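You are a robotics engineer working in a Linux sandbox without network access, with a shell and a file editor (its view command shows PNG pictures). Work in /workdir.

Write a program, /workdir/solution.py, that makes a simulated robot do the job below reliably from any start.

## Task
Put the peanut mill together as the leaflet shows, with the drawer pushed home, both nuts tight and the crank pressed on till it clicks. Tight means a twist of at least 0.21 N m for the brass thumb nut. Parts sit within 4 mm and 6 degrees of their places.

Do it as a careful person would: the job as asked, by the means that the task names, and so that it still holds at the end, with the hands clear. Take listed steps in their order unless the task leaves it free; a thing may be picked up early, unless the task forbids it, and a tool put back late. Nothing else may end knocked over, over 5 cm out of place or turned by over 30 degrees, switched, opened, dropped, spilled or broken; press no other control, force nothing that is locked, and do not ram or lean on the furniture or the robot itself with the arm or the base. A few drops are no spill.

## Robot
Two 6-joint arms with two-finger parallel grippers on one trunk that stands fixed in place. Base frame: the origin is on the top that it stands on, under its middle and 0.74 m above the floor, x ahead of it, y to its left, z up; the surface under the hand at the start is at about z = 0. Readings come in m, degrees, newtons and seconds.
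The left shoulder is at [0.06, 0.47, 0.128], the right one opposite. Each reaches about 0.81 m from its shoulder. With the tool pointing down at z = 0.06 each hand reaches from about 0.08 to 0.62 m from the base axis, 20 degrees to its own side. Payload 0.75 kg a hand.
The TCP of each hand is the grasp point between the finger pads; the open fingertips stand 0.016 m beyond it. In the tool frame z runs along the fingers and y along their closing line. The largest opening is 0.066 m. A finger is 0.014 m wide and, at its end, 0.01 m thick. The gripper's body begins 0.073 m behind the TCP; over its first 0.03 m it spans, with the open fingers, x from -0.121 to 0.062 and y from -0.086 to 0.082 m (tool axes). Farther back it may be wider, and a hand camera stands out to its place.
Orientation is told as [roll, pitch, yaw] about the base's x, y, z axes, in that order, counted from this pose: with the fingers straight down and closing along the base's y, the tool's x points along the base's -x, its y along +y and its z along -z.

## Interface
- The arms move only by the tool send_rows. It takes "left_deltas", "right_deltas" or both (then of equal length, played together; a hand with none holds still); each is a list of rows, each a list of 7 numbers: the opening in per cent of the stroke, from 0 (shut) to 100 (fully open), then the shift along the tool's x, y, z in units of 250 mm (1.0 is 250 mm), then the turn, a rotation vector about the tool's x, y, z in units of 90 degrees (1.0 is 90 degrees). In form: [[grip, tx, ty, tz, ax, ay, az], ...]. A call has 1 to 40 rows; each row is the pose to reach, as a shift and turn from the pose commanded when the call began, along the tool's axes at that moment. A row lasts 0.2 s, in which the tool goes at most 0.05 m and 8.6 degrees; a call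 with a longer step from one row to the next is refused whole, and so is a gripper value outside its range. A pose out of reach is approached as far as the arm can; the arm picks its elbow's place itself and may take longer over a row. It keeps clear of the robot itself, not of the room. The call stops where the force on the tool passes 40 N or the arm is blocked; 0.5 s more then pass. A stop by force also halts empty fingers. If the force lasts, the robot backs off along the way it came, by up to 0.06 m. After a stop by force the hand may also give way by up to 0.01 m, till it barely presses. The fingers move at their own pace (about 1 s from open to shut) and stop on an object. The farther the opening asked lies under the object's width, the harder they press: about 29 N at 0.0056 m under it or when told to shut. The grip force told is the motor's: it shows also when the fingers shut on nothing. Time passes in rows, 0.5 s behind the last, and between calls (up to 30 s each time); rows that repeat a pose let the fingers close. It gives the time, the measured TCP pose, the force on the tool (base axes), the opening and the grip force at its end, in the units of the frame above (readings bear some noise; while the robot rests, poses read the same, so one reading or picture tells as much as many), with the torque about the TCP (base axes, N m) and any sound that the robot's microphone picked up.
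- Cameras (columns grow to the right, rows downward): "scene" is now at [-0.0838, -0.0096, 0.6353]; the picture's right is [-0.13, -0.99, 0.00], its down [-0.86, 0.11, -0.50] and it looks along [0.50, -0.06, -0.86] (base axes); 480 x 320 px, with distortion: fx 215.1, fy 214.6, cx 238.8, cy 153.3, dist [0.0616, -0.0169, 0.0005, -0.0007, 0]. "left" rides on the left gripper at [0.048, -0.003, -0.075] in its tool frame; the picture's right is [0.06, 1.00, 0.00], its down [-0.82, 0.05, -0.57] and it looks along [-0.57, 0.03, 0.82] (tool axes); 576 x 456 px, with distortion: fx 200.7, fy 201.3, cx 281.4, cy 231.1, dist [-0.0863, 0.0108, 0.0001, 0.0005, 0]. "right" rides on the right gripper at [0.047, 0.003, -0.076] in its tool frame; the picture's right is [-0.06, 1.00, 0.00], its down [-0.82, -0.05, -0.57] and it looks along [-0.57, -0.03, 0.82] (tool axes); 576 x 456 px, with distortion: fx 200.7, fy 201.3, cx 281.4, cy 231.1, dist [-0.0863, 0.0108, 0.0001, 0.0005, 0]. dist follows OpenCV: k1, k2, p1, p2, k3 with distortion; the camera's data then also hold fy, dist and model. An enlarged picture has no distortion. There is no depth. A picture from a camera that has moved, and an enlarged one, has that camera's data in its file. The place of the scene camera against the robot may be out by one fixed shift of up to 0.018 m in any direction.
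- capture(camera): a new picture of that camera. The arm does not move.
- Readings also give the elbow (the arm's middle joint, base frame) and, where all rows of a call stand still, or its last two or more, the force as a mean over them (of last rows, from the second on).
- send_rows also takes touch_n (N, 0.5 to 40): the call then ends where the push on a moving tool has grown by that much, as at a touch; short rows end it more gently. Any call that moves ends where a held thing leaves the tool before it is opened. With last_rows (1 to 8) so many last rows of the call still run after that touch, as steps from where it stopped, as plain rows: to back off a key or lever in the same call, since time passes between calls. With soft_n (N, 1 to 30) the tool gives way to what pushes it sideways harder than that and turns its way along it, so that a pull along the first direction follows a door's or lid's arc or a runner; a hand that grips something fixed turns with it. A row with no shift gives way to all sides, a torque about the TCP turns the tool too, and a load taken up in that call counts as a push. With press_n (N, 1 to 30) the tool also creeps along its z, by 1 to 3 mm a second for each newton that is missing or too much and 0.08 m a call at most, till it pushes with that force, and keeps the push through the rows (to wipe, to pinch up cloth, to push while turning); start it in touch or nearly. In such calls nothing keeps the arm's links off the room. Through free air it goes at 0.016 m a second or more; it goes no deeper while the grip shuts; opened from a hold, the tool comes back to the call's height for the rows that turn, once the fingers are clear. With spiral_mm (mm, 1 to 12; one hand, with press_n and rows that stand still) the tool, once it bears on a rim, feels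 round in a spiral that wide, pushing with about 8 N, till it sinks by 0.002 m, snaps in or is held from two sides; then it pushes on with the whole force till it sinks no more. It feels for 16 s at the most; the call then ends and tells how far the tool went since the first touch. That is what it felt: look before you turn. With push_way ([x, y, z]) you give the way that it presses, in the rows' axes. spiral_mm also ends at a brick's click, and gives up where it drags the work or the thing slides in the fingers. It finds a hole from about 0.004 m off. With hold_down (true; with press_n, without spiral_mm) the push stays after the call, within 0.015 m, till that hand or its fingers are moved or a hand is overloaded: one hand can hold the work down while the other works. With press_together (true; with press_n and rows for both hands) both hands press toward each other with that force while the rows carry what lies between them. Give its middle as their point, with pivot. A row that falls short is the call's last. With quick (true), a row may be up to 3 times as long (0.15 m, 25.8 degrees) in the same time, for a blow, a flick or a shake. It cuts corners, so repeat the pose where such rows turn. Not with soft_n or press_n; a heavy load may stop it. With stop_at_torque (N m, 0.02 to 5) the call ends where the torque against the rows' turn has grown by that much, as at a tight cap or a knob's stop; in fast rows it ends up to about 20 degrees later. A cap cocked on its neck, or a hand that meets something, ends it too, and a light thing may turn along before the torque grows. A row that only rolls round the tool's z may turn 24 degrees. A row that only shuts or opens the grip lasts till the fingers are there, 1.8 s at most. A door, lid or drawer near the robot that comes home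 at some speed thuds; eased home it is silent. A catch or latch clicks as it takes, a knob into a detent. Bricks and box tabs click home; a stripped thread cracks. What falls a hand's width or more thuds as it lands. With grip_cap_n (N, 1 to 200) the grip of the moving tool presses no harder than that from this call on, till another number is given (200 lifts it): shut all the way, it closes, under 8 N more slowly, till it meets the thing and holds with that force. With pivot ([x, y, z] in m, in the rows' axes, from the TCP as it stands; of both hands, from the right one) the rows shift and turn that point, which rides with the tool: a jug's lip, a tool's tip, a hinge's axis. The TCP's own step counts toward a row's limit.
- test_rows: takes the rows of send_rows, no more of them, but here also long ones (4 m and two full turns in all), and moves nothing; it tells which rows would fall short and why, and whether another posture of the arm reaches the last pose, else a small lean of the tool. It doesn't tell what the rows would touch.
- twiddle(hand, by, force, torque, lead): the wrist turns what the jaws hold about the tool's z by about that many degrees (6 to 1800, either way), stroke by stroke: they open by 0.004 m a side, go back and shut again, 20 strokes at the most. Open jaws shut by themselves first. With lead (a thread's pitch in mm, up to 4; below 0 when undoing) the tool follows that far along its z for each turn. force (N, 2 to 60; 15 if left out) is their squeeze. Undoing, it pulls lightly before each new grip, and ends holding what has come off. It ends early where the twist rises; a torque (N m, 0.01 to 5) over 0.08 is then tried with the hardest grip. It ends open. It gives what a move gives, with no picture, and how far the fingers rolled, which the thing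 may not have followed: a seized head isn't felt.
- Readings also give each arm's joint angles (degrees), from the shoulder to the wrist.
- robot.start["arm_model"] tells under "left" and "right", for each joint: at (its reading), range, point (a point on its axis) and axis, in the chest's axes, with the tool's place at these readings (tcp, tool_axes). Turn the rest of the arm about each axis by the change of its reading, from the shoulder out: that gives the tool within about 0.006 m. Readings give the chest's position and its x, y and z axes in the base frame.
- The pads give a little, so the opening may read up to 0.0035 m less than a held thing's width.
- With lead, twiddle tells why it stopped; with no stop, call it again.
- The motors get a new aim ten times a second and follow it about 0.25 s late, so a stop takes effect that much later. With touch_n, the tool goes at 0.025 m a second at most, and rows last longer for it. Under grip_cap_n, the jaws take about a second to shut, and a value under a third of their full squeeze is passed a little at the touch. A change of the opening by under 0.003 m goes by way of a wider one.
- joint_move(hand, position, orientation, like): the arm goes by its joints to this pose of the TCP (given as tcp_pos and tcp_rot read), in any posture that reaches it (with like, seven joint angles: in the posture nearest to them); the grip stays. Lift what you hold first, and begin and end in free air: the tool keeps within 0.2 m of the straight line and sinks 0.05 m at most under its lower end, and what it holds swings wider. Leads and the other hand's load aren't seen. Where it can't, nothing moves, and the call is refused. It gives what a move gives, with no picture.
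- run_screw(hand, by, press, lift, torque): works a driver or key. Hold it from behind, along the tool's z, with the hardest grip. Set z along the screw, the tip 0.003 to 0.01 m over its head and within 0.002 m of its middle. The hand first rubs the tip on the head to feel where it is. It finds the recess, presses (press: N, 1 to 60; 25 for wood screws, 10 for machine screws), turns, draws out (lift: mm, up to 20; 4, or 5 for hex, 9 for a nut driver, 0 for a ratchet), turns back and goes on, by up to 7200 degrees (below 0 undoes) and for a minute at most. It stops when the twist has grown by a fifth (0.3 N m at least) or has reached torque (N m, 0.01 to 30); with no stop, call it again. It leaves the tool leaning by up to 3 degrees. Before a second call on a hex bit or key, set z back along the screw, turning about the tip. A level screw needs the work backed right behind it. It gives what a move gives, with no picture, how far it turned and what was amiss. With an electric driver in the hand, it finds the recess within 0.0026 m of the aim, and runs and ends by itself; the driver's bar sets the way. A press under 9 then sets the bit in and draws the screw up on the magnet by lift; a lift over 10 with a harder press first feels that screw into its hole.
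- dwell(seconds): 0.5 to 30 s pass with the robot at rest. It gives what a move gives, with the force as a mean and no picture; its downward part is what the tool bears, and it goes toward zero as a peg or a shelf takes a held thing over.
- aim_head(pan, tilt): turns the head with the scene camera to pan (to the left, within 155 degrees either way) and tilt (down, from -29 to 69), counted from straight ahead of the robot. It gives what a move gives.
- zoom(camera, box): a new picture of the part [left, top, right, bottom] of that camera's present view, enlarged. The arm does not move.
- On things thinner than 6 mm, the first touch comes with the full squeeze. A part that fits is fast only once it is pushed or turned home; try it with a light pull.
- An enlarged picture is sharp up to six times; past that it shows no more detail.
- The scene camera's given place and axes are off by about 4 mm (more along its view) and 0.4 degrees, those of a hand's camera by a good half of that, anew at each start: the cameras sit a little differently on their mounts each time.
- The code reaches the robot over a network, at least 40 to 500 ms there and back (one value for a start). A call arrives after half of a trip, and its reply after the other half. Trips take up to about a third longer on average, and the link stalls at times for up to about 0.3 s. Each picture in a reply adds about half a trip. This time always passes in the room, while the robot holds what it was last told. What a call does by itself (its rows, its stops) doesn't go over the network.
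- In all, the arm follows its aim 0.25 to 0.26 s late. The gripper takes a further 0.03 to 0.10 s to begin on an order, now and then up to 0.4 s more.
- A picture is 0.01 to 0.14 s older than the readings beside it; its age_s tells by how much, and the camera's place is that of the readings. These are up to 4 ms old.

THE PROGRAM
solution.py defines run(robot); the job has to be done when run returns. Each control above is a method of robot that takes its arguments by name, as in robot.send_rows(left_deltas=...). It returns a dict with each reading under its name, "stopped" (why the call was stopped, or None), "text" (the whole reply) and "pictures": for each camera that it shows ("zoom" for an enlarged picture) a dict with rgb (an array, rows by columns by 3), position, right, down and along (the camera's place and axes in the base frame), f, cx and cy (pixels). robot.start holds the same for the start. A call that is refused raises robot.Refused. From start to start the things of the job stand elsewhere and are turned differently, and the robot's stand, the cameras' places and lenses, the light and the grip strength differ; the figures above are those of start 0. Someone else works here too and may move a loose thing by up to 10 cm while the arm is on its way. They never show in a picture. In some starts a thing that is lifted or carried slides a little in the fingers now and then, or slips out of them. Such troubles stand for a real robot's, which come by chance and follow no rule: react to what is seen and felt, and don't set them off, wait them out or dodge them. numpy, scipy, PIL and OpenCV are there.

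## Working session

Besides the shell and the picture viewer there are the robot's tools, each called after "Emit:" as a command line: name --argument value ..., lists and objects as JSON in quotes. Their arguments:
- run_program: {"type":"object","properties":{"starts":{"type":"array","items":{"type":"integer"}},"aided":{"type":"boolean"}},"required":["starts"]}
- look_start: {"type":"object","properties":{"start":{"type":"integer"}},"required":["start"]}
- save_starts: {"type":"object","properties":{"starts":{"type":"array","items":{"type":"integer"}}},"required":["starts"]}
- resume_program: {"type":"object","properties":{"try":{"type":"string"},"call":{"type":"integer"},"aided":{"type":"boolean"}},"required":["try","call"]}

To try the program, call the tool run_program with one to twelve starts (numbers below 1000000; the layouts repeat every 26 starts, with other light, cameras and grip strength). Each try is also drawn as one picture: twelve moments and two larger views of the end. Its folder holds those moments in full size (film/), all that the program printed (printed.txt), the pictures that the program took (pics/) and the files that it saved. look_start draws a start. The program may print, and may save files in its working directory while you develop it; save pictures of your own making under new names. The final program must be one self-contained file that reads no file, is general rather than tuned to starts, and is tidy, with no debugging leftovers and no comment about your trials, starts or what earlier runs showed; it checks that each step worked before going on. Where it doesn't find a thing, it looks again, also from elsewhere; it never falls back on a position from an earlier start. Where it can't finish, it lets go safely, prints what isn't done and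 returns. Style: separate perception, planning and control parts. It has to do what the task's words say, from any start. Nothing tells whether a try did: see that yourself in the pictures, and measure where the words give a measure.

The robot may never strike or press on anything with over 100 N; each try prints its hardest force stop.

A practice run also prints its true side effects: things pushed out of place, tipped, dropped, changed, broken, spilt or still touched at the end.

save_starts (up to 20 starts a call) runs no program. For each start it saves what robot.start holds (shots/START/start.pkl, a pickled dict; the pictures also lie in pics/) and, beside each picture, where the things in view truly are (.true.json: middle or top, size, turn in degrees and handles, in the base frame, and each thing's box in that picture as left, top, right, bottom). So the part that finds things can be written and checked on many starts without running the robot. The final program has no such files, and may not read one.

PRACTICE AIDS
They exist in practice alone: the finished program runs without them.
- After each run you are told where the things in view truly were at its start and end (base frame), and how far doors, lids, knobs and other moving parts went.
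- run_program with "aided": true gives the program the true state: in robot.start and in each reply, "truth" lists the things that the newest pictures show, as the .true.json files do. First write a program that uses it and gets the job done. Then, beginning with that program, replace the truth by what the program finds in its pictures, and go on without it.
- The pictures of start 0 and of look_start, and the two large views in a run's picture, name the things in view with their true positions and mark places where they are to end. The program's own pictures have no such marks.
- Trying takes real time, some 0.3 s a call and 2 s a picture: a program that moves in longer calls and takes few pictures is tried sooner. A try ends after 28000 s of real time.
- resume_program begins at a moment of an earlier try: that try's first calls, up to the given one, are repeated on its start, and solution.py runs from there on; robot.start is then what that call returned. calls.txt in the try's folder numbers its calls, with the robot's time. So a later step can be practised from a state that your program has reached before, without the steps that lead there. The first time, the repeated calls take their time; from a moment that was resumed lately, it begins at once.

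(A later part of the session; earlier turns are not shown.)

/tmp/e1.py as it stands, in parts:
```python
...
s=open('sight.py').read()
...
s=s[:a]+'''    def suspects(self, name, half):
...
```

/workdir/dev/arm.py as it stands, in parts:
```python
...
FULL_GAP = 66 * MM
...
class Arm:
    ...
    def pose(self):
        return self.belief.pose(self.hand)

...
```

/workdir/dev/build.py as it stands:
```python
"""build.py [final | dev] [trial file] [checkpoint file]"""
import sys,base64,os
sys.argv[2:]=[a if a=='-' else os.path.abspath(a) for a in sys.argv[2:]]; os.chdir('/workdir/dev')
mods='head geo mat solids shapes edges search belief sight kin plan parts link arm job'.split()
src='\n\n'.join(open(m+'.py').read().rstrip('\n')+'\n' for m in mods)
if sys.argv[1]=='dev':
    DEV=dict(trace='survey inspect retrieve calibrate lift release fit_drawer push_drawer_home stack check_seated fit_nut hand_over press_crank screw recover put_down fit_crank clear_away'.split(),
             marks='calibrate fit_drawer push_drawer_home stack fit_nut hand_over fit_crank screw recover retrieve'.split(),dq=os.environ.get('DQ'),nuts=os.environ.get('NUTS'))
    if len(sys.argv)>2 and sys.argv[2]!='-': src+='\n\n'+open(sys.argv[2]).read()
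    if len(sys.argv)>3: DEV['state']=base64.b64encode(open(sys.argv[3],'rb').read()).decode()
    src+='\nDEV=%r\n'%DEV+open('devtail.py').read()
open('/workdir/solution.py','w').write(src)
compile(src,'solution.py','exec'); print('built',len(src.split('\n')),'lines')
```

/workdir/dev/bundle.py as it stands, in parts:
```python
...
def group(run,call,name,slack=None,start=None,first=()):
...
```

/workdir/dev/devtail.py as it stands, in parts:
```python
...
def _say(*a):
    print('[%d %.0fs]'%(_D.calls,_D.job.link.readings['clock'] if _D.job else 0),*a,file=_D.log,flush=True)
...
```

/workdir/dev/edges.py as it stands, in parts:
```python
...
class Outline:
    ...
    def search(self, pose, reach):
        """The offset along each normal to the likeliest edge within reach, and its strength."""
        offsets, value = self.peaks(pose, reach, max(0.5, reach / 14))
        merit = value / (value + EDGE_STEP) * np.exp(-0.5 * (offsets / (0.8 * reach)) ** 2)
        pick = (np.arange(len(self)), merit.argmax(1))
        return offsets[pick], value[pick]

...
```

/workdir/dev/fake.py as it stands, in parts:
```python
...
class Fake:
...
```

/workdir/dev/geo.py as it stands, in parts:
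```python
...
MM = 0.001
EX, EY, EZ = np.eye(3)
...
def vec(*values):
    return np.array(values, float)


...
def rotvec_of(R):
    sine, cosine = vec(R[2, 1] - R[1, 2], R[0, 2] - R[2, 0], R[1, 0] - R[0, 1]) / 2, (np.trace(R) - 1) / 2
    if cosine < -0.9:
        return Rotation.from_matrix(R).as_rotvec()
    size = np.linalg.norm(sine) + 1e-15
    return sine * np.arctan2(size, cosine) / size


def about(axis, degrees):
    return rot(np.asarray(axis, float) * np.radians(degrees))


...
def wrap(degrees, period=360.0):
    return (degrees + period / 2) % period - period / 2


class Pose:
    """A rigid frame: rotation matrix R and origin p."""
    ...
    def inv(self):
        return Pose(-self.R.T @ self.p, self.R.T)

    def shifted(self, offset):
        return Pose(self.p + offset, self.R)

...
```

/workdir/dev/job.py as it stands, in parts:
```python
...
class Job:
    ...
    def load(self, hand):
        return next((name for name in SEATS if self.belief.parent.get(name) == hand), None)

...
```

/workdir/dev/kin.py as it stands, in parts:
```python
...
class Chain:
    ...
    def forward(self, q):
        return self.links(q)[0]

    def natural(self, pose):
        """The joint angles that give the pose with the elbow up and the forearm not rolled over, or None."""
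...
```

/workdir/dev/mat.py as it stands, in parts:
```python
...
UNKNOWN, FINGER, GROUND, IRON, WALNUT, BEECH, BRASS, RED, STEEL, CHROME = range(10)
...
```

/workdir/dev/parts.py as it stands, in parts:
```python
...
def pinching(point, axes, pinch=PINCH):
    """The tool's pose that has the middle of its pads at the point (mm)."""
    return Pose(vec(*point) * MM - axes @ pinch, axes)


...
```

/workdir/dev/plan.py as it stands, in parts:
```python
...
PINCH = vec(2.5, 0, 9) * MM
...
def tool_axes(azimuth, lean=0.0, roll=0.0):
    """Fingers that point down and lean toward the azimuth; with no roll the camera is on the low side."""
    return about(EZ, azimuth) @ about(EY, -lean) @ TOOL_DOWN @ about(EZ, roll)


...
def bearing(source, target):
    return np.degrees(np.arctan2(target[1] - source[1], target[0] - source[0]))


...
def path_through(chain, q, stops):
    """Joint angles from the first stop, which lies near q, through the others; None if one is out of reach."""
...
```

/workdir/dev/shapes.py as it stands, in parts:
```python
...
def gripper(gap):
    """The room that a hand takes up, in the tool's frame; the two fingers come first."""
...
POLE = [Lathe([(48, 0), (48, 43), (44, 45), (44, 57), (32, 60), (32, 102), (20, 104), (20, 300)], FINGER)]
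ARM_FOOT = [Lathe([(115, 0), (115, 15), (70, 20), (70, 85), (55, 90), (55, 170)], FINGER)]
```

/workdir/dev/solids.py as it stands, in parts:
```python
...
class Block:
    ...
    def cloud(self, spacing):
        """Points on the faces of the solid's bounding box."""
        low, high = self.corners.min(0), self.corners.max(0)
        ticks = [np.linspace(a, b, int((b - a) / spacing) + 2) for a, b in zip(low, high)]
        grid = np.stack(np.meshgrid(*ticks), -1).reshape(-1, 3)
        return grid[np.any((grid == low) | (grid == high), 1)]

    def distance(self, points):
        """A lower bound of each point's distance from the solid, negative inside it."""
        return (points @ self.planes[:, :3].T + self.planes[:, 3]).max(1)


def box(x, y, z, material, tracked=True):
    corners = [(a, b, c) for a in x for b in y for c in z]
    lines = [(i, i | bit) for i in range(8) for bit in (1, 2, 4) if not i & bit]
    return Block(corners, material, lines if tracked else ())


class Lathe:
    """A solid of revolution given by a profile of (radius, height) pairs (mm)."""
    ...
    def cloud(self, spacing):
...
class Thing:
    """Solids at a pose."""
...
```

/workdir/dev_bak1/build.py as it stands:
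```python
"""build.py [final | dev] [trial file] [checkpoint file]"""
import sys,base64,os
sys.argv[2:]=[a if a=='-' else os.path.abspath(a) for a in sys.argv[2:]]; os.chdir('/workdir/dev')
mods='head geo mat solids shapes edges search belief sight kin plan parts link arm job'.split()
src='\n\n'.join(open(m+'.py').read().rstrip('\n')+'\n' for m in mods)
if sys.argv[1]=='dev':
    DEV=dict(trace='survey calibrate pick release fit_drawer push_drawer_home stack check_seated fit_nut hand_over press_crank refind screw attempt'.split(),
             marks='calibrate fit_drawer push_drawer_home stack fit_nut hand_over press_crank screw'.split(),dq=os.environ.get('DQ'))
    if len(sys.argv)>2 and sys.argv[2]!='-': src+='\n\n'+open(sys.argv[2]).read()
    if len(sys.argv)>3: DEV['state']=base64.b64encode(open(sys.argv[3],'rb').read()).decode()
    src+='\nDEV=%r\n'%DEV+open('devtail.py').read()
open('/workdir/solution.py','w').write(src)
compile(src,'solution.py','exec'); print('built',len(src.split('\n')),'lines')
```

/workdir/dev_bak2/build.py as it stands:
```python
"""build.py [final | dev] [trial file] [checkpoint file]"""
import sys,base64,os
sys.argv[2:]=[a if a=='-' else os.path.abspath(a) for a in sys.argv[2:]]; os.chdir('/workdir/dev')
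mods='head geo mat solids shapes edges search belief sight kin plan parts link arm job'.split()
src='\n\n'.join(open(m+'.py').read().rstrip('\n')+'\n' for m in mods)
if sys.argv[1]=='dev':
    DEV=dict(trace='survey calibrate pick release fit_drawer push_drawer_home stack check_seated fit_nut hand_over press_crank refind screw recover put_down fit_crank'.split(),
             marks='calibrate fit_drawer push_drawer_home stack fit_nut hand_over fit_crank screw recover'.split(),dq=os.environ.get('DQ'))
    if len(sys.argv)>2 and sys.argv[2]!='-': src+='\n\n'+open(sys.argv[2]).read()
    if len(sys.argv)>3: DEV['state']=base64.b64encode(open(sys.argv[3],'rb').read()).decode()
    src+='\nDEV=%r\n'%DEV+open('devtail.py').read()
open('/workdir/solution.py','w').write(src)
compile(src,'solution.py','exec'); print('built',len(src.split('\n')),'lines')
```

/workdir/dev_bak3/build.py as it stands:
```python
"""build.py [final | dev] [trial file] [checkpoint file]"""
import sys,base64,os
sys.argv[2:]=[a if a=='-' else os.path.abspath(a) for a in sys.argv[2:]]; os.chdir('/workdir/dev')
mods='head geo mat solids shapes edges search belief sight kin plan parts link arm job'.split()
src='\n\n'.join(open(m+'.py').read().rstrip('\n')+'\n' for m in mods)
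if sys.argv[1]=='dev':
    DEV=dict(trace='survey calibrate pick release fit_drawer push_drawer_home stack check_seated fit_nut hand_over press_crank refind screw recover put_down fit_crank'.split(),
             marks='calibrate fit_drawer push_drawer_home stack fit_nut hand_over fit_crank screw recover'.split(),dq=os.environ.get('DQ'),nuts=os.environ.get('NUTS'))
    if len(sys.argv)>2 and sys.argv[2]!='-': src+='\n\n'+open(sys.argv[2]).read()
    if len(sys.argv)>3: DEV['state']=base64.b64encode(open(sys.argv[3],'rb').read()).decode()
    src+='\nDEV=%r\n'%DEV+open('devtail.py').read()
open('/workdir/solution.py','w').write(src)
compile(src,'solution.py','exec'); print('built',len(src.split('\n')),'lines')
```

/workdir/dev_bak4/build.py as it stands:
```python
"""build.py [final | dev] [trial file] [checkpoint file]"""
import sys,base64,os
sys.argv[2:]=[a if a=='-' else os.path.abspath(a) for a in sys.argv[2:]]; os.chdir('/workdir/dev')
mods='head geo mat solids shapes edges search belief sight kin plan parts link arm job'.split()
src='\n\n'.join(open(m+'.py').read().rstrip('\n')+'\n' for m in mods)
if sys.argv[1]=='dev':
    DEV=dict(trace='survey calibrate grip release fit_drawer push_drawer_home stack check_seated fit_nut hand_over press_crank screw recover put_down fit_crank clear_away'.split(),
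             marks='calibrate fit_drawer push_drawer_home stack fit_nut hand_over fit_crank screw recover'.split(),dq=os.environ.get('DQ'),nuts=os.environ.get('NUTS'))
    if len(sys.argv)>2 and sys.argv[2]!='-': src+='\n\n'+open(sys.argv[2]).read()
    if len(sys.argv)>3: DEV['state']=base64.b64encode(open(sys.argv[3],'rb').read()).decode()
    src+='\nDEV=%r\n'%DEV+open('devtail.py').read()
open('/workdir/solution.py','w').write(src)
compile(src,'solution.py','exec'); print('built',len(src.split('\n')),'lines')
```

```bash
cd /workdir; cat > /tmp/a.py <<'E'
import sys; sys.path.insert(0,"/workdir/dev"); from off import *
import re
D=pickle.load(open('/workdir/runs/035_start0/probe.pkl','rb'))
sh=vec(.06,.47,0)
def clr(sol,pose,pts):
    local=pose.inv()(pts); return min(s.distance(local).min() for s in sol)
data=[]
for poses,gap,pole,t in D:
    m=re.search(r'\(row (\d+): ([^;]*);',t)
    if not m: print(t[:100]); continue
    k=int(m.group(1))-5
    if k<1 or 'body' not in m.group(2): print(k,m.group(2)); continue
    data.append((Pose(*poses[k-1]),Pose(*poses[k]),gap,pole))
pickle.dump([((a.p,a.R),(b.p,b.R),g,p) for a,b,g,p in data],open('/tmp/probe2.pkl','wb'))
foot=Thing(ARM_FOOT,Pose(sh)).cloud(.005); pl=Thing(POLE,Pose()).cloud(.005)
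for P in (False,True):
  rows=[]
  for a,b,gap,pole in data:
    if pole!=P: continue
    pts=pl if pole else foot; sol=gripper(gap); c=vec(0,0,0) if pole else sh
    rel=wrap(bearing(a.R[:,0],(0,0))-bearing(c,a.p))
    rows.append((a.p[2]*1000,rel,bearing(c,a.p),180-Pose(R=a.R).lean,gap*1000,np.linalg.norm((a.p-c)[:2])*1000,*[clr([s],a,pts)*1000 for s in sol]))
  rows=np.array(sorted(rows)); print(len(rows)); m=rows[:,6:].min(1); print(np.percentile(m,[0,5,25,50,75,95,100]))
  for r in rows[::3]: print(r.round().astype(int), r[6:].argmin())
E
python3 /tmp/a.py | sort -s -k1,1 | uniq -c | cut -c5-150 | head -150 >/dev/null; python3 /tmp/a.py | awk '!s[$0]++' | cut -c1-120
```

```text
-2 joint 6 at its end (1 is at the shoulder)
-1 joint 6 at its end (1 is at the shoulder)
every row is in reach
133
[-16.83  -8.88   5.78  17.13  22.36  31.16  43.71]
[  22  -53 -108   15   48  205   34   95   32   45   73   82   59] 2
[ 22 113 -74  15  66 165  77   8  14  64  57  54  51] 1
[ 22 -79 -53  25  66 195  26 111  36  55  66  76  63] 0
[  22  -24 -114    0   48  155   15   32   51   18   83   91   37] 0
[ 22  27 -84  15  66 185  58  33  53  27  73  95  35] 3
[ 22  37 -66  25  48 200  66  33  34  31  63  80  33] 3
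[ 22  53 -58   0   0 175  46  32  22  48  72  86  42] 2
[  22   75 -108   25   30  210  107   50   44   66   67   77   64] 2
[ 22  93 -44  15  66 175  92  17  19  58  72  77  70] 1
[ 22 113 -70  15  48 165  69  14  14  65  57  54  51] 1
[ 22 171 -32   0  66 165  42  38  72  73  48 -12  58] 5
[ 30 154 -91  25  30 140  18   7  51  77  48   6  62] 5
[ 30 160 -55  15  48 125  12  -1  38  70  33 -17  45] 5
[ 30 -88 -74  15  66 165  10  82  13  67  70  67  60] 0
[ 30  16 -89  25  30 200  58  54  55  30  86 110  30] 3
[ 30  31 -56  15  30 150  26  12  47  29  83 102  54] 1
[ 30  63 -61  15  66 170  79  12  23  60  68  77  58] 1
[  30  127 -101   25    0  165   36   31   33   69   53   49   56] 1
[ 30 143 -45  15  66 145  38   3  36  68  37   7  44] 1
[  50  -17 -106   25    0  170   45   46   35   11   68   92   12] 3
[  50 -130  -43   15    0  160   33   33   38   66   49   40   47] 0
[ 50 -73 -99   0  48 175  30  81  27  76  73  74  65] 2
[ 50 -52 -97   0  30 165  26  51  29  38  66  80  45] 0
[ 50 -39 -86   0  48 155  18  42  34  29  71  95  38] 0
[ 50   9 -98  15  48 140  27  24  31   1  70  94  14] 3
[ 50  62 -90  25  48 185  88  33  15  51  71  77  58] 2
[  50   76 -112   15   48  175   78   34   29   78   75   74   70] 2
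[ 50  98 -78  25   0 160  42  43  19  66  63  61  64] 2
[ 50 121 -31   0  48 175  74  30  28  71  55  52  60] 2
[ 50 155 -77  15  30 140  23  20  51  78  41  -6  53] 5
[ 80 137 -99   0  66 150  52  27  33  63  33  20  33] 5
[ 80 -66 -41   0   0 155  47  46  12  59  66  73  52] 2
[ 80 -30 -84   0  66 135  30  46  41  14  74  92  27] 3
[  80    2 -105    0   48  120   33   33   44    7   75   95   30] 3
[  80   29 -108   25   66  140   49   17    6   -1   44   68   -1] 6
[ 80  68 -60  15  30 155  56  37   4  52  62  63  54] 2
[ 80  99 -30   0  48 160  68  46  17  66  73  75  68] 2
[ 80 149 -59  25  30 130  43  33  51  78  38  29  51] 5
[ 80 173 -45   0  30 130  44  44  53  80  29  -4  39] 5
[ 110  123 -109   25   48  110   51    9   18   45   33   37   48] 1
[110 -94 -48  15  30 115  15  57   2  38  35  32  36] 2
[110 -74 -81   0  48 110  -3  61  10  29  30  38  40] 0
[110 -14 -34  25  30 105  -1  12  -4 -10  38  62  13] 3
[110 111 -68  15  30 110  54   2   2  28  22  20  23] 2
[110 165 -58  15  30 140  45  40  41  83  17  -6  27] 5
77
[-34.19 -22.8  -15.27 -10.39  -3.33  12.72  16.88]
[  22 -177   55    0    0  130   59   59   61  103   45  -11   63] 5
[  22 -157   26    0    0   85   10   18   25   51    2  -14   19] 5
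[  22 -111   47   15   30  105   17   68    4   41   41   38   32] 2
[ 22 -61   5  15  48 100   7  68  12  34  48  57  30] 0
[ 22 137  57  15  30  85  36   7  23  46  13  10  28] 1
[  30 -179   51   15   48   90   31   32   46   65   30  -19   45] 5
[ 30 -87  63   0  48 100   9  75  -6  38  43  41  33] 2
[ 30 -34 -10  15  48  70  -4  25  20   4  55  65  24] 0
[ 30   4  25  15   0 110  29  29  36  -1  63  81   0] 3
[ 30 142  98   0  66 100  60  14  26  53  13  13  25] 5
[ 50 -95   2  15  48  95   9  70 -10  41  38  38  40] 2
[ 50 -44  19   0  66  75  -5  45  13  10  43  67   5] 0
[ 50 -19   3  15   0  65   2   4  27   2  58  79  28] 0
[ 50 103  87  15  30  95  58  16   1  40  36  38  38] 2
[ 50 172  46   0  48 125  61  61  63  97  47 -16  57] 5
[  80 -171   20    0   66  105   50   52   51   88   39  -23   49] 5
[  80 -101   59    0   66   85   -1   69  -13   41   38   35   28] 2
[ 80 -67  77   0  30  80   7  43 -10  32  37  56  19] 2
[ 80 -28 -17   0  66  40  -6  13  -6 -17  36  60 -19] 6
[ 80 114  73  25   0  75  23  20  17  44  24  21  20] 2
[ 110 -171   10   15   30  130   68   68   51   83   26  -24   21] 5
[ 110 -113   25    0    0   70   15   34  -13   32   20   17   10] 2
[110 -67  52   0   0  70  14  34 -13  22  31  53   9] 2
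[110 -18  15   0  48  50   3  18   7 -18  49  73  -7] 3
[110  44  -1   0  66  50  34  -8  -5  -7  37  61 -14] 6
[110 153  95   0  30 135  79  69  77 110  56  13  66] 5
```

```bash
cd /workdir; cat > /tmp/b.py <<'E'
import sys; sys.path.insert(0,"/workdir/dev"); from off import *
D=[(Pose(*a),Pose(*b),g) for a,b,g,p in pickle.load(open('/tmp/probe2.pkl','rb')) if not p]
sh=vec(.06,.47,0)
def clr(sol,pose,pts):
    local=pose.inv()(pts); return min(s.distance(local).min() for s in sol)
G={g:gripper(g) for g in set(d[2] for d in D)}
def ev(label,solids):
    pts=Thing(solids,Pose(sh)).cloud(.008)
    m=np.array([clr([G[g][i] for i in (0,1,2,3,6)],a,pts) for a,b,g in D])*1000
    print(label,np.percentile(m,[0,5,25,50,75,95,100]).round(),m.std().round(1)); return m
for R in (95,105,115,125):
  for H in (60,80,100):
    ev((R,H),[Lathe([(R,0),(R,H),(55,H+1),(55,170)],FINGER)])
for R,r,H in ((125,90,85),(135,80,85),(120,100,85),(115,95,100)):
    ev((R,r,H),[Lathe([(R,0),(r,H),(55,H+1),(55,170)],FINGER)])
for a,b,H in ((80,100,80),(100,100,80),(100,100,60)):
    ev(('box',a,b,H),[box((-150,a),(-b,b),(0,H),FINGER),Lathe([(55,H+1),(55,170)],FINGER)])
E
OMP_NUM_THREADS=1 python3 /tmp/b.py
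```

```text
(95, 60) [-12.  -4.  12.  19.  23.  33. 100.] 14.4
(95, 80) [-13.  -4.   7.  12.  19.  28.  95.] 13.3
(95, 100) [-12.  -8.  -0.   6.  12.  23.  89.] 13.3
(105, 60) [-12.  -4.   7.  12.  19.  29.  90.] 13.2
(105, 80) [-13.  -5.   2.   7.  12.  23.  85.] 12.2
(105, 100) [-12. -10.  -5.  -0.   5.  18.  80.] 12.2
(115, 60) [-12.  -6.   1.   6.  13.  24.  80.] 12.3
(115, 80) [-13.  -9.  -3.   1.   7.  19.  75.] 11.9
(115, 100) [-14. -12.  -8.  -5.  -0.  12.  70.] 11.2
(125, 60) [-12.  -8.  -3.   2.   8.  19.  71.] 11.6
(125, 80) [-17. -11.  -8.  -3.   2.  12.  66.] 10.9
(125, 100) [-18. -13. -11.  -8.  -3.   5.  60.] 9.8
(125, 90, 85) [-12.  -4.   5.  10.  16.  28.  87.] 12.8
(135, 80, 85) [-12.  -5.   4.  11.  17.  25.  81.] 12.2
(120, 100, 85) [-12.  -4.   2.   7.  12.  25.  88.] 12.5
(115, 95, 100) [-12.  -8.  -1.   5.  10.  20.  89.] 13.1
('box', 80, 100, 80) [-13.  -8.  -2.   4.  11.  20.  83.] 11.8
('box', 100, 100, 80) [-13. -11.  -4.   2.   8.  18.  81.] 11.4
('box', 100, 100, 60) [-12.  -8.   1.   6.  15.  26.  86.] 12.5
```

```bash
cd /workdir; cat > /tmp/c.py <<'E'
import sys; sys.path.insert(0,"/workdir/dev"); from fake import *
for st in STARTS:
    f=Fake(st); s=f.start['arm_model']['left']['point'][1]; sr=f.start['arm_model']['right']['point'][1]
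    print(st,s[:2],' '.join('%s%s r%.0f'%(n[:3],(p.p[:2]*1000).round().astype(int),1000*np.linalg.norm(p.p[:2]-(s if p.p[1]>0 else sr)[:2])) for n,p in f.truth if n!='body'))
E
python3 /tmp/c.py; ./lg 029_start2 0 999 150 | grep -a -A14 "fit_nut" | grep -av "body OK" | head -40
```

```text
0 [0.06, 0.47] dra[224 290] r243 rin[  53 -169] r301 spi[ 157 -315] r183 hop[ 253 -221] r315 cov[ 152 -195] r290 nea[138 319] r170 nea[140 255] r229 cra[  64 -251] r219
1 [0.06, 0.47] dra[182 288] r219 rin[  67 -158] r312 spi[ 144 -320] r172 hop[ 255 -244] r298 cov[ 160 -201] r287 nea[ 95 313] r161 nea[100 249] r225 cra[  65 -240] r230
2 [0.06, 0.47] dra[118 309] r171 rin[  52 -170] r300 spi[ 150 -320] r175 hop[ 250 -230] r306 cov[ 150 -200] r285 nea[ 31 335] r138 nea[ 36 271] r200 cra[  60 -252] r218
3 [0.06, 0.47] dra[ 97 293] r181 rin[  52 -170] r300 spi[ 150 -320] r175 hop[ 250 -230] r306 cov[ 150 -200] r285 nea[ 12 324] r154 nea[ 12 260] r215 cra[  60 -252] r218
4 [0.06, 0.47] dra[212 316] r216 rin[  60 -163] r307 spi[ 165 -309] r192 hop[ 261 -214] r325 cov[ 159 -189] r298 nea[124 338] r147 nea[131 275] r208 cra[  71 -245] r225
5 [0.06, 0.47] dra[141 279] r207 rin[  67 -161] r309 spi[ 161 -313] r187 hop[ 263 -225] r318 cov[ 164 -193] r296 nea[ 54 306] r164 nea[ 58 242] r228 cra[  73 -243] r228
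6 [0.06, 0.47] dra[230 310] r233 rin[  36 -164] r307 spi[ 140 -310] r179 hop[ 237 -216] r310 cov[ 136 -190] r290 nea[143 335] r158 nea[148 272] r217 cra[  48 -245] r226
7 [0.06, 0.47] dra[229 289] r248 rin[  52 -170] r300 spi[ 150 -320] r175 hop[ 250 -230] r306 cov[ 150 -200] r285 nea[148 329] r166 nea[142 265] r221 cra[  60 -252] r218
8 [0.06, 0.47] dra[ 96 302] r172 rin[  70 -163] r307 spi[ 180 -304] r205 hop[ 272 -206] r339 cov[ 170 -184] r306 nea[ 10 330] r149 nea[ 12 266] r210 cra[  84 -244] r227
9 [0.06, 0.47] dra[196 312] r208 rin[  52 -170] r300 spi[ 150 -320] r175 hop[ 250 -230] r306 cov[ 150 -200] r285 nea[107 330] r148 nea[118 267] r211 cra[  60 -252] r218
10 [0.06, 0.47] dra[131 282] r201 rin[  45 -159] r311 spi[ 137 -313] r175 hop[ 240 -227] r302 cov[ 142 -193] r289 nea[ 45 312] r159 nea[ 47 248] r222 cra[  49 -241] r229
11 [0.06, 0.47] dra[209 307] r221 rin[  57 -166] r304 spi[ 148 -320] r174 hop[ 252 -235] r303 cov[ 154 -201] r285 nea[130 353] r136 nea[120 289] r191 cra[  61 -248] r222
12 [0.06, 0.47] dra[145 311] r180 rin[  44 -160] r310 spi[ 151 -303] r190 hop[ 245 -207] r322 cov[ 143 -184] r298 nea[ 56 328] r142 nea[ 68 265] r205 cra[  57 -242] r228
26 [0.06, 0.47] dra[224 290] r243 rin[  53 -169] r301 spi[ 157 -315] r183 hop[ 253 -221] r315 cov[ 152 -195] r290 nea[138 319] r170 nea[140 255] r229 cra[  64 -251] r219
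27 [0.06, 0.47] dra[182 288] r219 rin[  67 -158] r312 spi[ 144 -320] r172 hop[ 255 -244] r298 cov[ 160 -201] r287 nea[ 95 313] r161 nea[100 249] r225 cra[  65 -240] r230
28 [0.06, 0.47] dra[118 309] r171 rin[  52 -170] r300 spi[ 150 -320] r175 hop[ 250 -230] r306 cov[ 150 -200] r285 nea[ 31 335] r138 nea[ 36 271] r200 cra[  60 -252] r218
29 [0.06, 0.47] dra[ 97 293] r181 rin[  52 -170] r300 spi[ 150 -320] r175 hop[ 250 -230] r306 cov[ 150 -200] r285 nea[ 12 324] r154 nea[ 12 260] r215 cra[  60 -252] r218
30 [0.06, 0.47] dra[212 316] r216 rin[  60 -163] r307 spi[ 165 -309] r192 hop[ 261 -214] r325 cov[ 159 -189] r298 nea[124 338] r147 nea[131 275] r208 cra[  71 -245] r225
31 [0.06, 0.47] dra[141 279] r207 rin[  67 -161] r309 spi[ 161 -313] r187 hop[ 263 -225] r318 cov[ 164 -193] r296 nea[ 54 306] r164 nea[ 58 242] r228 cra[  73 -243] r228
32 [0.06, 0.47] dra[230 310] r233 rin[  36 -164] r307 spi[ 140 -310] r179 hop[ 237 -216] r310 cov[ 136 -190] r290 nea[143 335] r158 nea[148 272] r217 cra[  48 -245] r226
33 [0.06, 0.47] dra[229 289] r248 rin[  52 -170] r300 spi[ 150 -320] r175 hop[ 250 -230] r306 cov[ 150 -200] r285 nea[148 329] r166 nea[142 265] r221 cra[  60 -252] r218
34 [0.06, 0.47] dra[ 96 302] r172 rin[  70 -163] r307 spi[ 180 -304] r205 hop[ 272 -206] r339 cov[ 170 -184] r306 nea[ 10 330] r149 nea[ 12 266] r210 cra[  84 -244] r227
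35 [0.06, 0.47] dra[196 312] r208 rin[  52 -170] r300 spi[ 150 -320] r175 hop[ 250 -230] r306 cov[ 150 -200] r285 nea[107 330] r148 nea[118 267] r211 cra[  60 -252] r218
36 [0.06, 0.47] dra[131 282] r201 rin[  45 -159] r311 spi[ 137 -313] r175 hop[ 241 -227] r303 cov[ 142 -193] r289 nea[ 45 312] r159 nea[ 47 248] r222 cra[  49 -241] r229
37 [0.06, 0.47] dra[209 307] r221 rin[  57 -166] r304 spi[ 148 -321] r173 hop[ 252 -235] r303 cov[ 153 -201] r285 nea[131 353] r137 nea[120 289] r191 cra[  61 -248] r222
38 [0.06, 0.47] dra[145 311] r180 rin[  44 -160] r310 spi[ 151 -303] r190 hop[ 245 -207] r322 cov[ 143 -184] r298 nea[ 56 328] r142 nea[ 68 265] r205 cra[  57 -242] r228
52 [0.06, 0.47] dra[224 290] r243 rin[  53 -169] r301 spi[ 157 -315] r183 hop[ 253 -221] r315 cov[ 152 -195] r290 nea[138 319] r170 nea[140 255] r229 cra[  64 -251] r219
53 [0.06, 0.47] dra[182 288] r219 rin[  67 -158] r312 spi[ 144 -320] r172 hop[ 255 -244] r298 cov[ 160 -201] r287 nea[ 95 313] r161 nea[100 249] r225 cra[  65 -240] r230
54 [0.06, 0.47] dra[118 309] r171 rin[  52 -170] r300 spi[ 150 -320] r175 hop[ 250 -230] r306 cov[ 150 -200] r285 nea[ 31 335] r138 nea[ 36 271] r200 cra[  60 -252] r218
55 [0.06, 0.47] dra[ 97 293] r181 rin[  52 -170] r300 spi[ 150 -320] r175 hop[ 250 -230] r306 cov[ 150 -200] r285 nea[ 12 324] r154 nea[ 12 260] r215 cra[  60 -252] r218
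56 [0.06, 0.47] dra[212 316] r216 rin[  60 -163] r307 spi[ 165 -309] r192 hop[ 261 -214] r325 cov[ 159 -189] r298 nea[124 338] r147 nea[131 275] r208 cra[  71 -245] r225
57 [0.06, 0.47] dra[141 279] r207 rin[  67 -161] r309 spi[ 161 -313] r187 hop[ 263 -225] r318 cov[ 164 -193] r296 nea[ 54 306] r164 nea[ 58 242] r228 cra[  73 -243] r228
58 [0.06, 0.47] dra[230 310] r233 rin[  36 -164] r307 spi[ 140 -310] r179 hop[ 237 -216] r310 cov[ 136 -190] r290 nea[143 335] r158 nea[148 272] r217 cra[  48 -245] r226
59 [0.06, 0.47] dra[229 289] r248 rin[  52 -170] r300 spi[ 150 -320] r175 hop[ 250 -230] r306 cov[ 150 -200] r285 nea[148 329] r166 nea[142 265] r221 cra[  60 -252] r218
60 [0.06, 0.47] dra[ 96 302] r172 rin[  70 -163] r307 spi[ 180 -304] r205 hop[ 272 -206] r339 cov[ 170 -184] r306 nea[ 10 330] r149 nea[ 12 266] r210 cra[  84 -244] r227
61 [0.06, 0.47] dra[196 312] r208 rin[  52 -170] r300 spi[ 150 -320] r175 hop[ 250 -230] r306 cov[ 150 -200] r285 nea[107 330] r148 nea[118 267] r211 cra[  60 -252] r218
62 [0.06, 0.47] dra[131 282] r201 rin[  45 -159] r311 spi[ 137 -313] r175 hop[ 240 -227] r302 cov[ 142 -193] r289 nea[ 45 312] r159 nea[ 47 248] r222 cra[  49 -241] r229
63 [0.06, 0.47] dra[209 307] r221 rin[  57 -166] r304 spi[ 148 -320] r174 hop[ 252 -235] r303 cov[ 154 -201] r285 nea[130 353] r136 nea[120 289] r191 cra[  61 -248] r222
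64 [0.06, 0.47] dra[145 311] r180 rin[  44 -160] r310 spi[ 151 -303] r190 hop[ 245 -207] r322 cov[ 143 -184] r298 nea[ 56 328] r142 nea[ 68 265] r205 cra[  57 -242] r228
78 [0.06, 0.47] dra[224 290] r243 rin[  53 -169] r301 spi[ 157 -315] r183 hop[ 253 -221] r315 cov[ 152 -195] r290 nea[138 319] r170 nea[140 255] r229 cra[  64 -251] r219
79 [0.06, 0.47] dra[182 288] r219 rin[  67 -158] r312 spi[ 144 -320] r172 hop[ 255 -244] r298 cov[ 160 -201] r287 nea[ 95 313] r161 nea[100 249] r225 cra[  65 -240] r230
80 [0.06, 0.47] dra[118 309] r171 rin[  52 -170] r300 spi[ 150 -320] r175 hop[ 250 -230] r306 cov[ 150 -200] r285 nea[ 31 335] r138 nea[ 36 271] r200 cra[  60 -252] r218
81 [0.06, 0.47] dra[ 97 293] r181 rin[  52 -170] r300 spi[ 150 -320] r175 hop[ 250 -230] r306 cov[ 150 -200] r285 nea[ 12 324] r154 nea[ 12 260] r215 cra[  60 -252] r218
82 [0.06, 0.47] dra[212 316] r216 rin[  60 -163] r307 spi[ 165 -309] r192 hop[ 261 -214] r325 cov[ 159 -189] r298 nea[124 338] r147 nea[131 275] r208 cra[  71 -245] r225
83 [0.06, 0.47] dra[141 279] r207 rin[  67 -161] r309 spi[ 161 -313] r187 hop[ 263 -225] r318 cov[ 164 -193] r296 nea[ 54 306] r164 nea[ 58 242] r228 cra[  73 -243] r228
84 [0.06, 0.47] dra[230 310] r233 rin[  36 -164] r307 spi[ 140 -310] r179 hop[ 237 -216] r310 cov[ 136 -190] r290 nea[143 335] r158 nea[148 272] r217 cra[  48 -245] r226
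85 [0.06, 0.47] dra[229 289] r248 rin[  52 -170] r300 spi[ 150 -320] r175 hop[ 250 -230] r306 cov[ 150 -200] r285 nea[148 329] r166 nea[142 265] r221 cra[  60 -252] r218
86 [0.06, 0.47] dra[ 96 302] r172 rin[  70 -163] r307 spi[ 180 -304] r205 hop[ 272 -206] r339 cov[ 170 -184] r306 nea[ 10 330] r149 nea[ 12 266] r210 cra[  84 -244] r227
87 [0.06, 0.47] dra[196 312] r208 rin[  52 -170] r300 spi[ 150 -320] r175 hop[ 250 -230] r306 cov[ 150 -200] r285 nea[107 330] r148 nea[118 267] r211 cra[  60 -252] r218
88 [0.06, 0.47] dra[131 282] r201 rin[  45 -159] r311 spi[ 137 -313] r175 hop[ 240 -227] r302 cov[ 142 -193] r289 nea[ 45 312] r159 nea[ 47 248] r222 cra[  49 -241] r229
89 [0.06, 0.47] dra[209 307] r221 rin[  57 -166] r304 spi[ 148 -321] r173 hop[ 252 -235] r303 cov[ 153 -201] r285 nea[131 353] r137 nea[120 289] r191 cra[  61 -248] r222
90 [0.06, 0.47] dra[145 311] r180 rin[  44 -160] r310 spi[ 151 -303] r190 hop[ 245 -207] r322 cov[ 143 -184] r298 nea[ 56 328] r142 nea[ 68 265] r205 cra[  57 -242] r228
104 [0.06, 0.47] dra[224 290] r243 rin[  53 -169] r301 spi[ 157 -315] r183 hop[ 253 -221] r315 cov[ 152 -195] r290 nea[138 319] r170 nea[140 255] r229 cra[  64 -251] r219
105 [0.06, 0.47] dra[182 288] r219 rin[  67 -158] r312 spi[ 144 -320] r172 hop[ 255 -244] r298 cov[ 160 -201] r287 nea[ 95 313] r161 nea[100 249] r225 cra[  65 -240] r230
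106 [0.06, 0.47] dra[118 309] r171 rin[  52 -170] r300 spi[ 150 -320] r175 hop[ 250 -230] r306 cov[ 150 -200] r285 nea[ 31 335] r138 nea[ 36 271] r200 cra[  60 -252] r218
107 [0.06, 0.47] dra[ 97 293] r181 rin[  52 -170] r300 spi[ 150 -320] r175 hop[ 250 -230] r306 cov[ 150 -200] r285 nea[ 12 324] r154 nea[ 12 260] r215 cra[  60 -252] r218
108 [0.06, 0.47] dra[212 316] r216 rin[  60 -163] r307 spi[ 165 -309] r192 hop[ 261 -214] r325 cov[ 159 -189] r298 nea[124 338] r147 nea[131 275] r208 cra[  71 -245] r225
109 [0.06, 0.47] dra[141 279] r207 rin[  67 -161] r309 spi[ 161 -313] r187 hop[ 263 -225] r318 cov[ 164 -193] r296 nea[ 54 306] r164 nea[ 58 242] r228 cra[  73 -243] r228
110 [0.06, 0.47] dra[230 310] r233 rin[  36 -164] r307 spi[ 140 -310] r179 hop[ 237 -216] r310 cov[ 136 -190] r290 nea[143 335] r158 nea[148 272] r217 cra[  48 -245] r226
111 [0.06, 0.47] dra[229 289] r248 rin[  52 -170] r300 spi[ 150 -320] r175 hop[ 250 -230] r306 cov[ 150 -200] r285 nea[148 329] r166 nea[142 265] r221 cra[  60 -252] r218
112 [0.06, 0.47] dra[ 96 302] r172 rin[  70 -163] r307 spi[ 180 -304] r205 hop[ 272 -206] r339 cov[ 170 -184] r306 nea[ 10 330] r149 nea[ 12 266] r210 cra[  84 -244] r227
113 [0.06, 0.47] dra[196 312] r208 rin[  52 -170] r300 spi[ 150 -320] r175 hop[ 250 -230] r306 cov[ 150 -200] r285 nea[107 330] r148 nea[118 267] r211 cra[  60 -252] r218
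114 [0.06, 0.47] dra[131 282] r201 rin[  45 -159] r311 spi[ 137 -313] r175 hop[ 241 -227] r303 cov[ 142 -193] r289 nea[ 45 312] r159 nea[ 47 248] r222 cra[  49 -241] r229
115 [0.06, 0.47] dra[209 307] r221 rin[  57 -166] r304 spi[ 148 -321] r173 hop[ 252 -235] r303 cov[ 153 -201] r285 nea[131 353] r137 nea[120 289] r191 cra[  61 -248] r222
116 [0.06, 0.47] dra[145 311] r180 rin[  44 -160] r310 spi[ 151 -303] r190 hop[ 245 -207] r322 cov[ 143 -184] r298 nea[ 56 328] r142 nea[ 67 265] r205 cra[  57 -242] r228
130 [0.06, 0.47] dra[224 290] r243 rin[  53 -169] r301 spi[ 157 -315] r183 hop[ 253 -221] r315 cov[ 152 -195] r290 nea[138 319] r170 nea[140 255] r229 cra[  64 -251] r219
131 [0.06, 0.47] dra[182 288] r219 rin[  67 -158] r312 spi[ 145 -320] r172 hop[ 256 -244] r299 cov[ 160 -201] r287 nea[ 95 313] r161 nea[100 249] r225 cra[  65 -240] r230
132 [0.06, 0.47] dra[118 309] r171 rin[  52 -170] r300 spi[ 150 -320] r175 hop[ 250 -230] r306 cov[ 150 -200] r285 nea[ 31 335] r138 nea[ 36 271] r200 cra[  60 -252] r218
133 [0.06, 0.47] dra[ 97 293] r181 rin[  52 -170] r300 spi[ 150 -320] r175 hop[ 250 -230] r306 cov[ 150 -200] r285 nea[ 12 324] r154 nea[ 12 260] r215 cra[  60 -252] r218
134 [0.06, 0.47] dra[212 316] r216 rin[  60 -163] r307 spi[ 165 -309] r192 hop[ 261 -214] r325 cov[ 159 -189] r298 nea[124 338] r147 nea[131 275] r208 cra[  71 -245] r225
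135 [0.06, 0.47] dra[141 279] r207 rin[  67 -161] r309 spi[ 161 -313] r187 hop[ 263 -225] r318 cov[ 164 -193] r296 nea[ 54 306] r164 nea[ 58 242] r228 cra[  73 -243] r228
136 [0.06, 0.47] dra[230 310] r233 rin[  36 -164] r307 spi[ 140 -310] r179 hop[ 237 -216] r310 cov[ 136 -190] r290 nea[143 335] r158 nea[148 272] r217 cra[  48 -245] r226
137 [0.06, 0.47] dra[229 289] r248 rin[  52 -170] r300 spi[ 150 -320] r175 hop[ 250 -230] r306 cov[ 150 -200] r285 nea[148 329] r166 nea[142 265] r221 cra[  60 -252] r218
[119 381s] === checkpoint 119 fit_nut ['near nut'] offsets [-0.2 -0.4 0.7 0.7 -0.1 2] [-0.5 -0.3 0.1 2.7 -0.5 -3.8]
[119 381s] === checkpoint 119 hand_over ['near nut', 'left'] offsets [-0.2 -0.4 0.7 0.7 -0.1 2] [-0.5 -0.3 0.1 2.7 -0.5 -3.8]
[120 394s] move r 358.9 to [300 -360 258] err [-1 0.9 5.3] [1.1 -0.6 0.6] F [-2 1 -4] gap 21.6
[121 396s] move r 23.3 to [300 -360 240] err [-0.3 1.3 0.3] [0.2 -0.1 -0.2] F [2 1 3] gap 21.6
[121 396s] --- grip ['left', 'near nut']
[122 401s] move l 303.3 to [28 337 118] err [2.6 2.2 -3.7] [0.8 -0.8 0.2] F [2 0 1] gap 47.8
[123 403s] move l 41.4 to [28 337 73] err [-0.5 0.8 -0.3] [0.1 -0.1 -0.1] F [-2 -1 2] gap 47.8
[124 403s] see left near nut OK 0.51/84 0.61/83 moved [3.8 0.3 -1.4] [0.1 0 0] in mill [-264.3 261.2 2.8] [0 0 8.9]
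[125 408s] move l 19.2 to [32 337 54] err [1.2 -1 0.4] [0.1 -0.1 -0] F [-1 -1 3] gap 47.8
[126 408s] see left near nut OK 0.61/82 0.66/82 moved [0 0 -0.5] [0.1 0 0] in mill [-264.4 261 2.4] [0.1 0 8.9]
[127 413s] move l 27.9 to [32 337 27] err [1.1 -1 1.1] [0.2 -0.1 0.6] F [2 -1 2] gap 47.8
[128 414s] move l 1.8 to [32 337 27] err [0.4 0 -0.6] [-0.3 -0.2 -0] F [0 -3 0] gap 47.8
[129 416s] grip l 0 gap 27.1 force 21.0
[130 419s] move l 30.0 to [33 337 56] err [-0.6 0.6 -0.7] [0.1 0.2 -0.7] F [0 0 -3] gap 27.1 [-265.1 261.5 31.8] [0.2 0.2 8.2]
[131 424s] move l 339.4 to [266 120 169] err [-1.7 -2.4 0.1] [-0.1 0 -0.1] F [-2 4 -3] gap 27.1 [-1.3 79.4 146.1] [-0.1 0 32.3]
--
[158 576s] === checkpoint 158 fit_nut ['far nut'] offsets [-0.2 -0.4 0.7 0.7 0.1 2] [-0.6 -0.3 0.1 2.7 -0.5 -3.9]
[158 576s] === checkpoint 158 hand_over ['far nut', 'right'] offsets [-0.2 -0.4 0.7 0.7 0.1 2] [-0.6 -0.3 0.1 2.7 -0.5 -3.9]
[159 576s] --- grip ['left', 'far nut']
[160 599s] move l 288.9 to [33 273 103] err [1.1 -2 1.2] [-0.7 -1 0.1] F [0 -4 0] gap 47.8
[161 601s] move l 31.2 to [33 273 73] err [0.1 -0.8 0.3] [0.1 0.1 0] F [-1 0 2] gap 47.8
[162 601s] see left far nut OK 0.61/83 0.62/83 moved [0.9 0.1 0.5] [0 0 0.1] in mill [-253.1 198.1 4.2] [0 0 9]
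[163 605s] move l 17.7 to [34 273 55] err [-0.6 -0.8 -0.1] [-0.1 0.1 0] F [1 -1 3] gap 47.8
[164 605s] see left far nut OK 0.62/82 0.62/82 moved [0 -0.2 0.1] [0 0 -0] in mill [-253.1 198.1 4.3] [0 0 9]
[165 610s] move l 26.7 to [34 273 28] err [-0.2 -1 -0] [-0.1 0 0.2] F [0 0 2] gap 47.8
[166 612s] grip l 0 gap 26.7 force 21.1
[167 614s] move l 30.0 to [34 272 58] err [0.6 0.1 -1.2] [0.1 -0.1 -0.1] F [0 0 -4] gap 26.7 [-252.6 198.3 33.1] [0.1 -0.1 8.9]
[167 614s] --- put_down ['left', 'far nut']
[168 631s] move l 289.3 to [100 0 127] err [3.5 2 1.6] [0.5 0.8 -0.2] F [-1 6 -2] gap 26.7 [-142.5 -58.5 105.5] [0.1 1 -36.5]
[169 634s] move l 91.7 to [100 0 37] err [0.8 0 -1.1] [0.1 -0.3 -0.2] F [1 -2 1] gap 26.7 [-144.5 -61 12.8] [0.3 -0.2 -36.4]
[170 634s] see left far nut OK 0.64/55 0.88/55 moved [0.4 -0.8 -1.8] [0.9 0.9 0] in mill [-143.5 -61.5 11] [0.6 1 -36.4]
```

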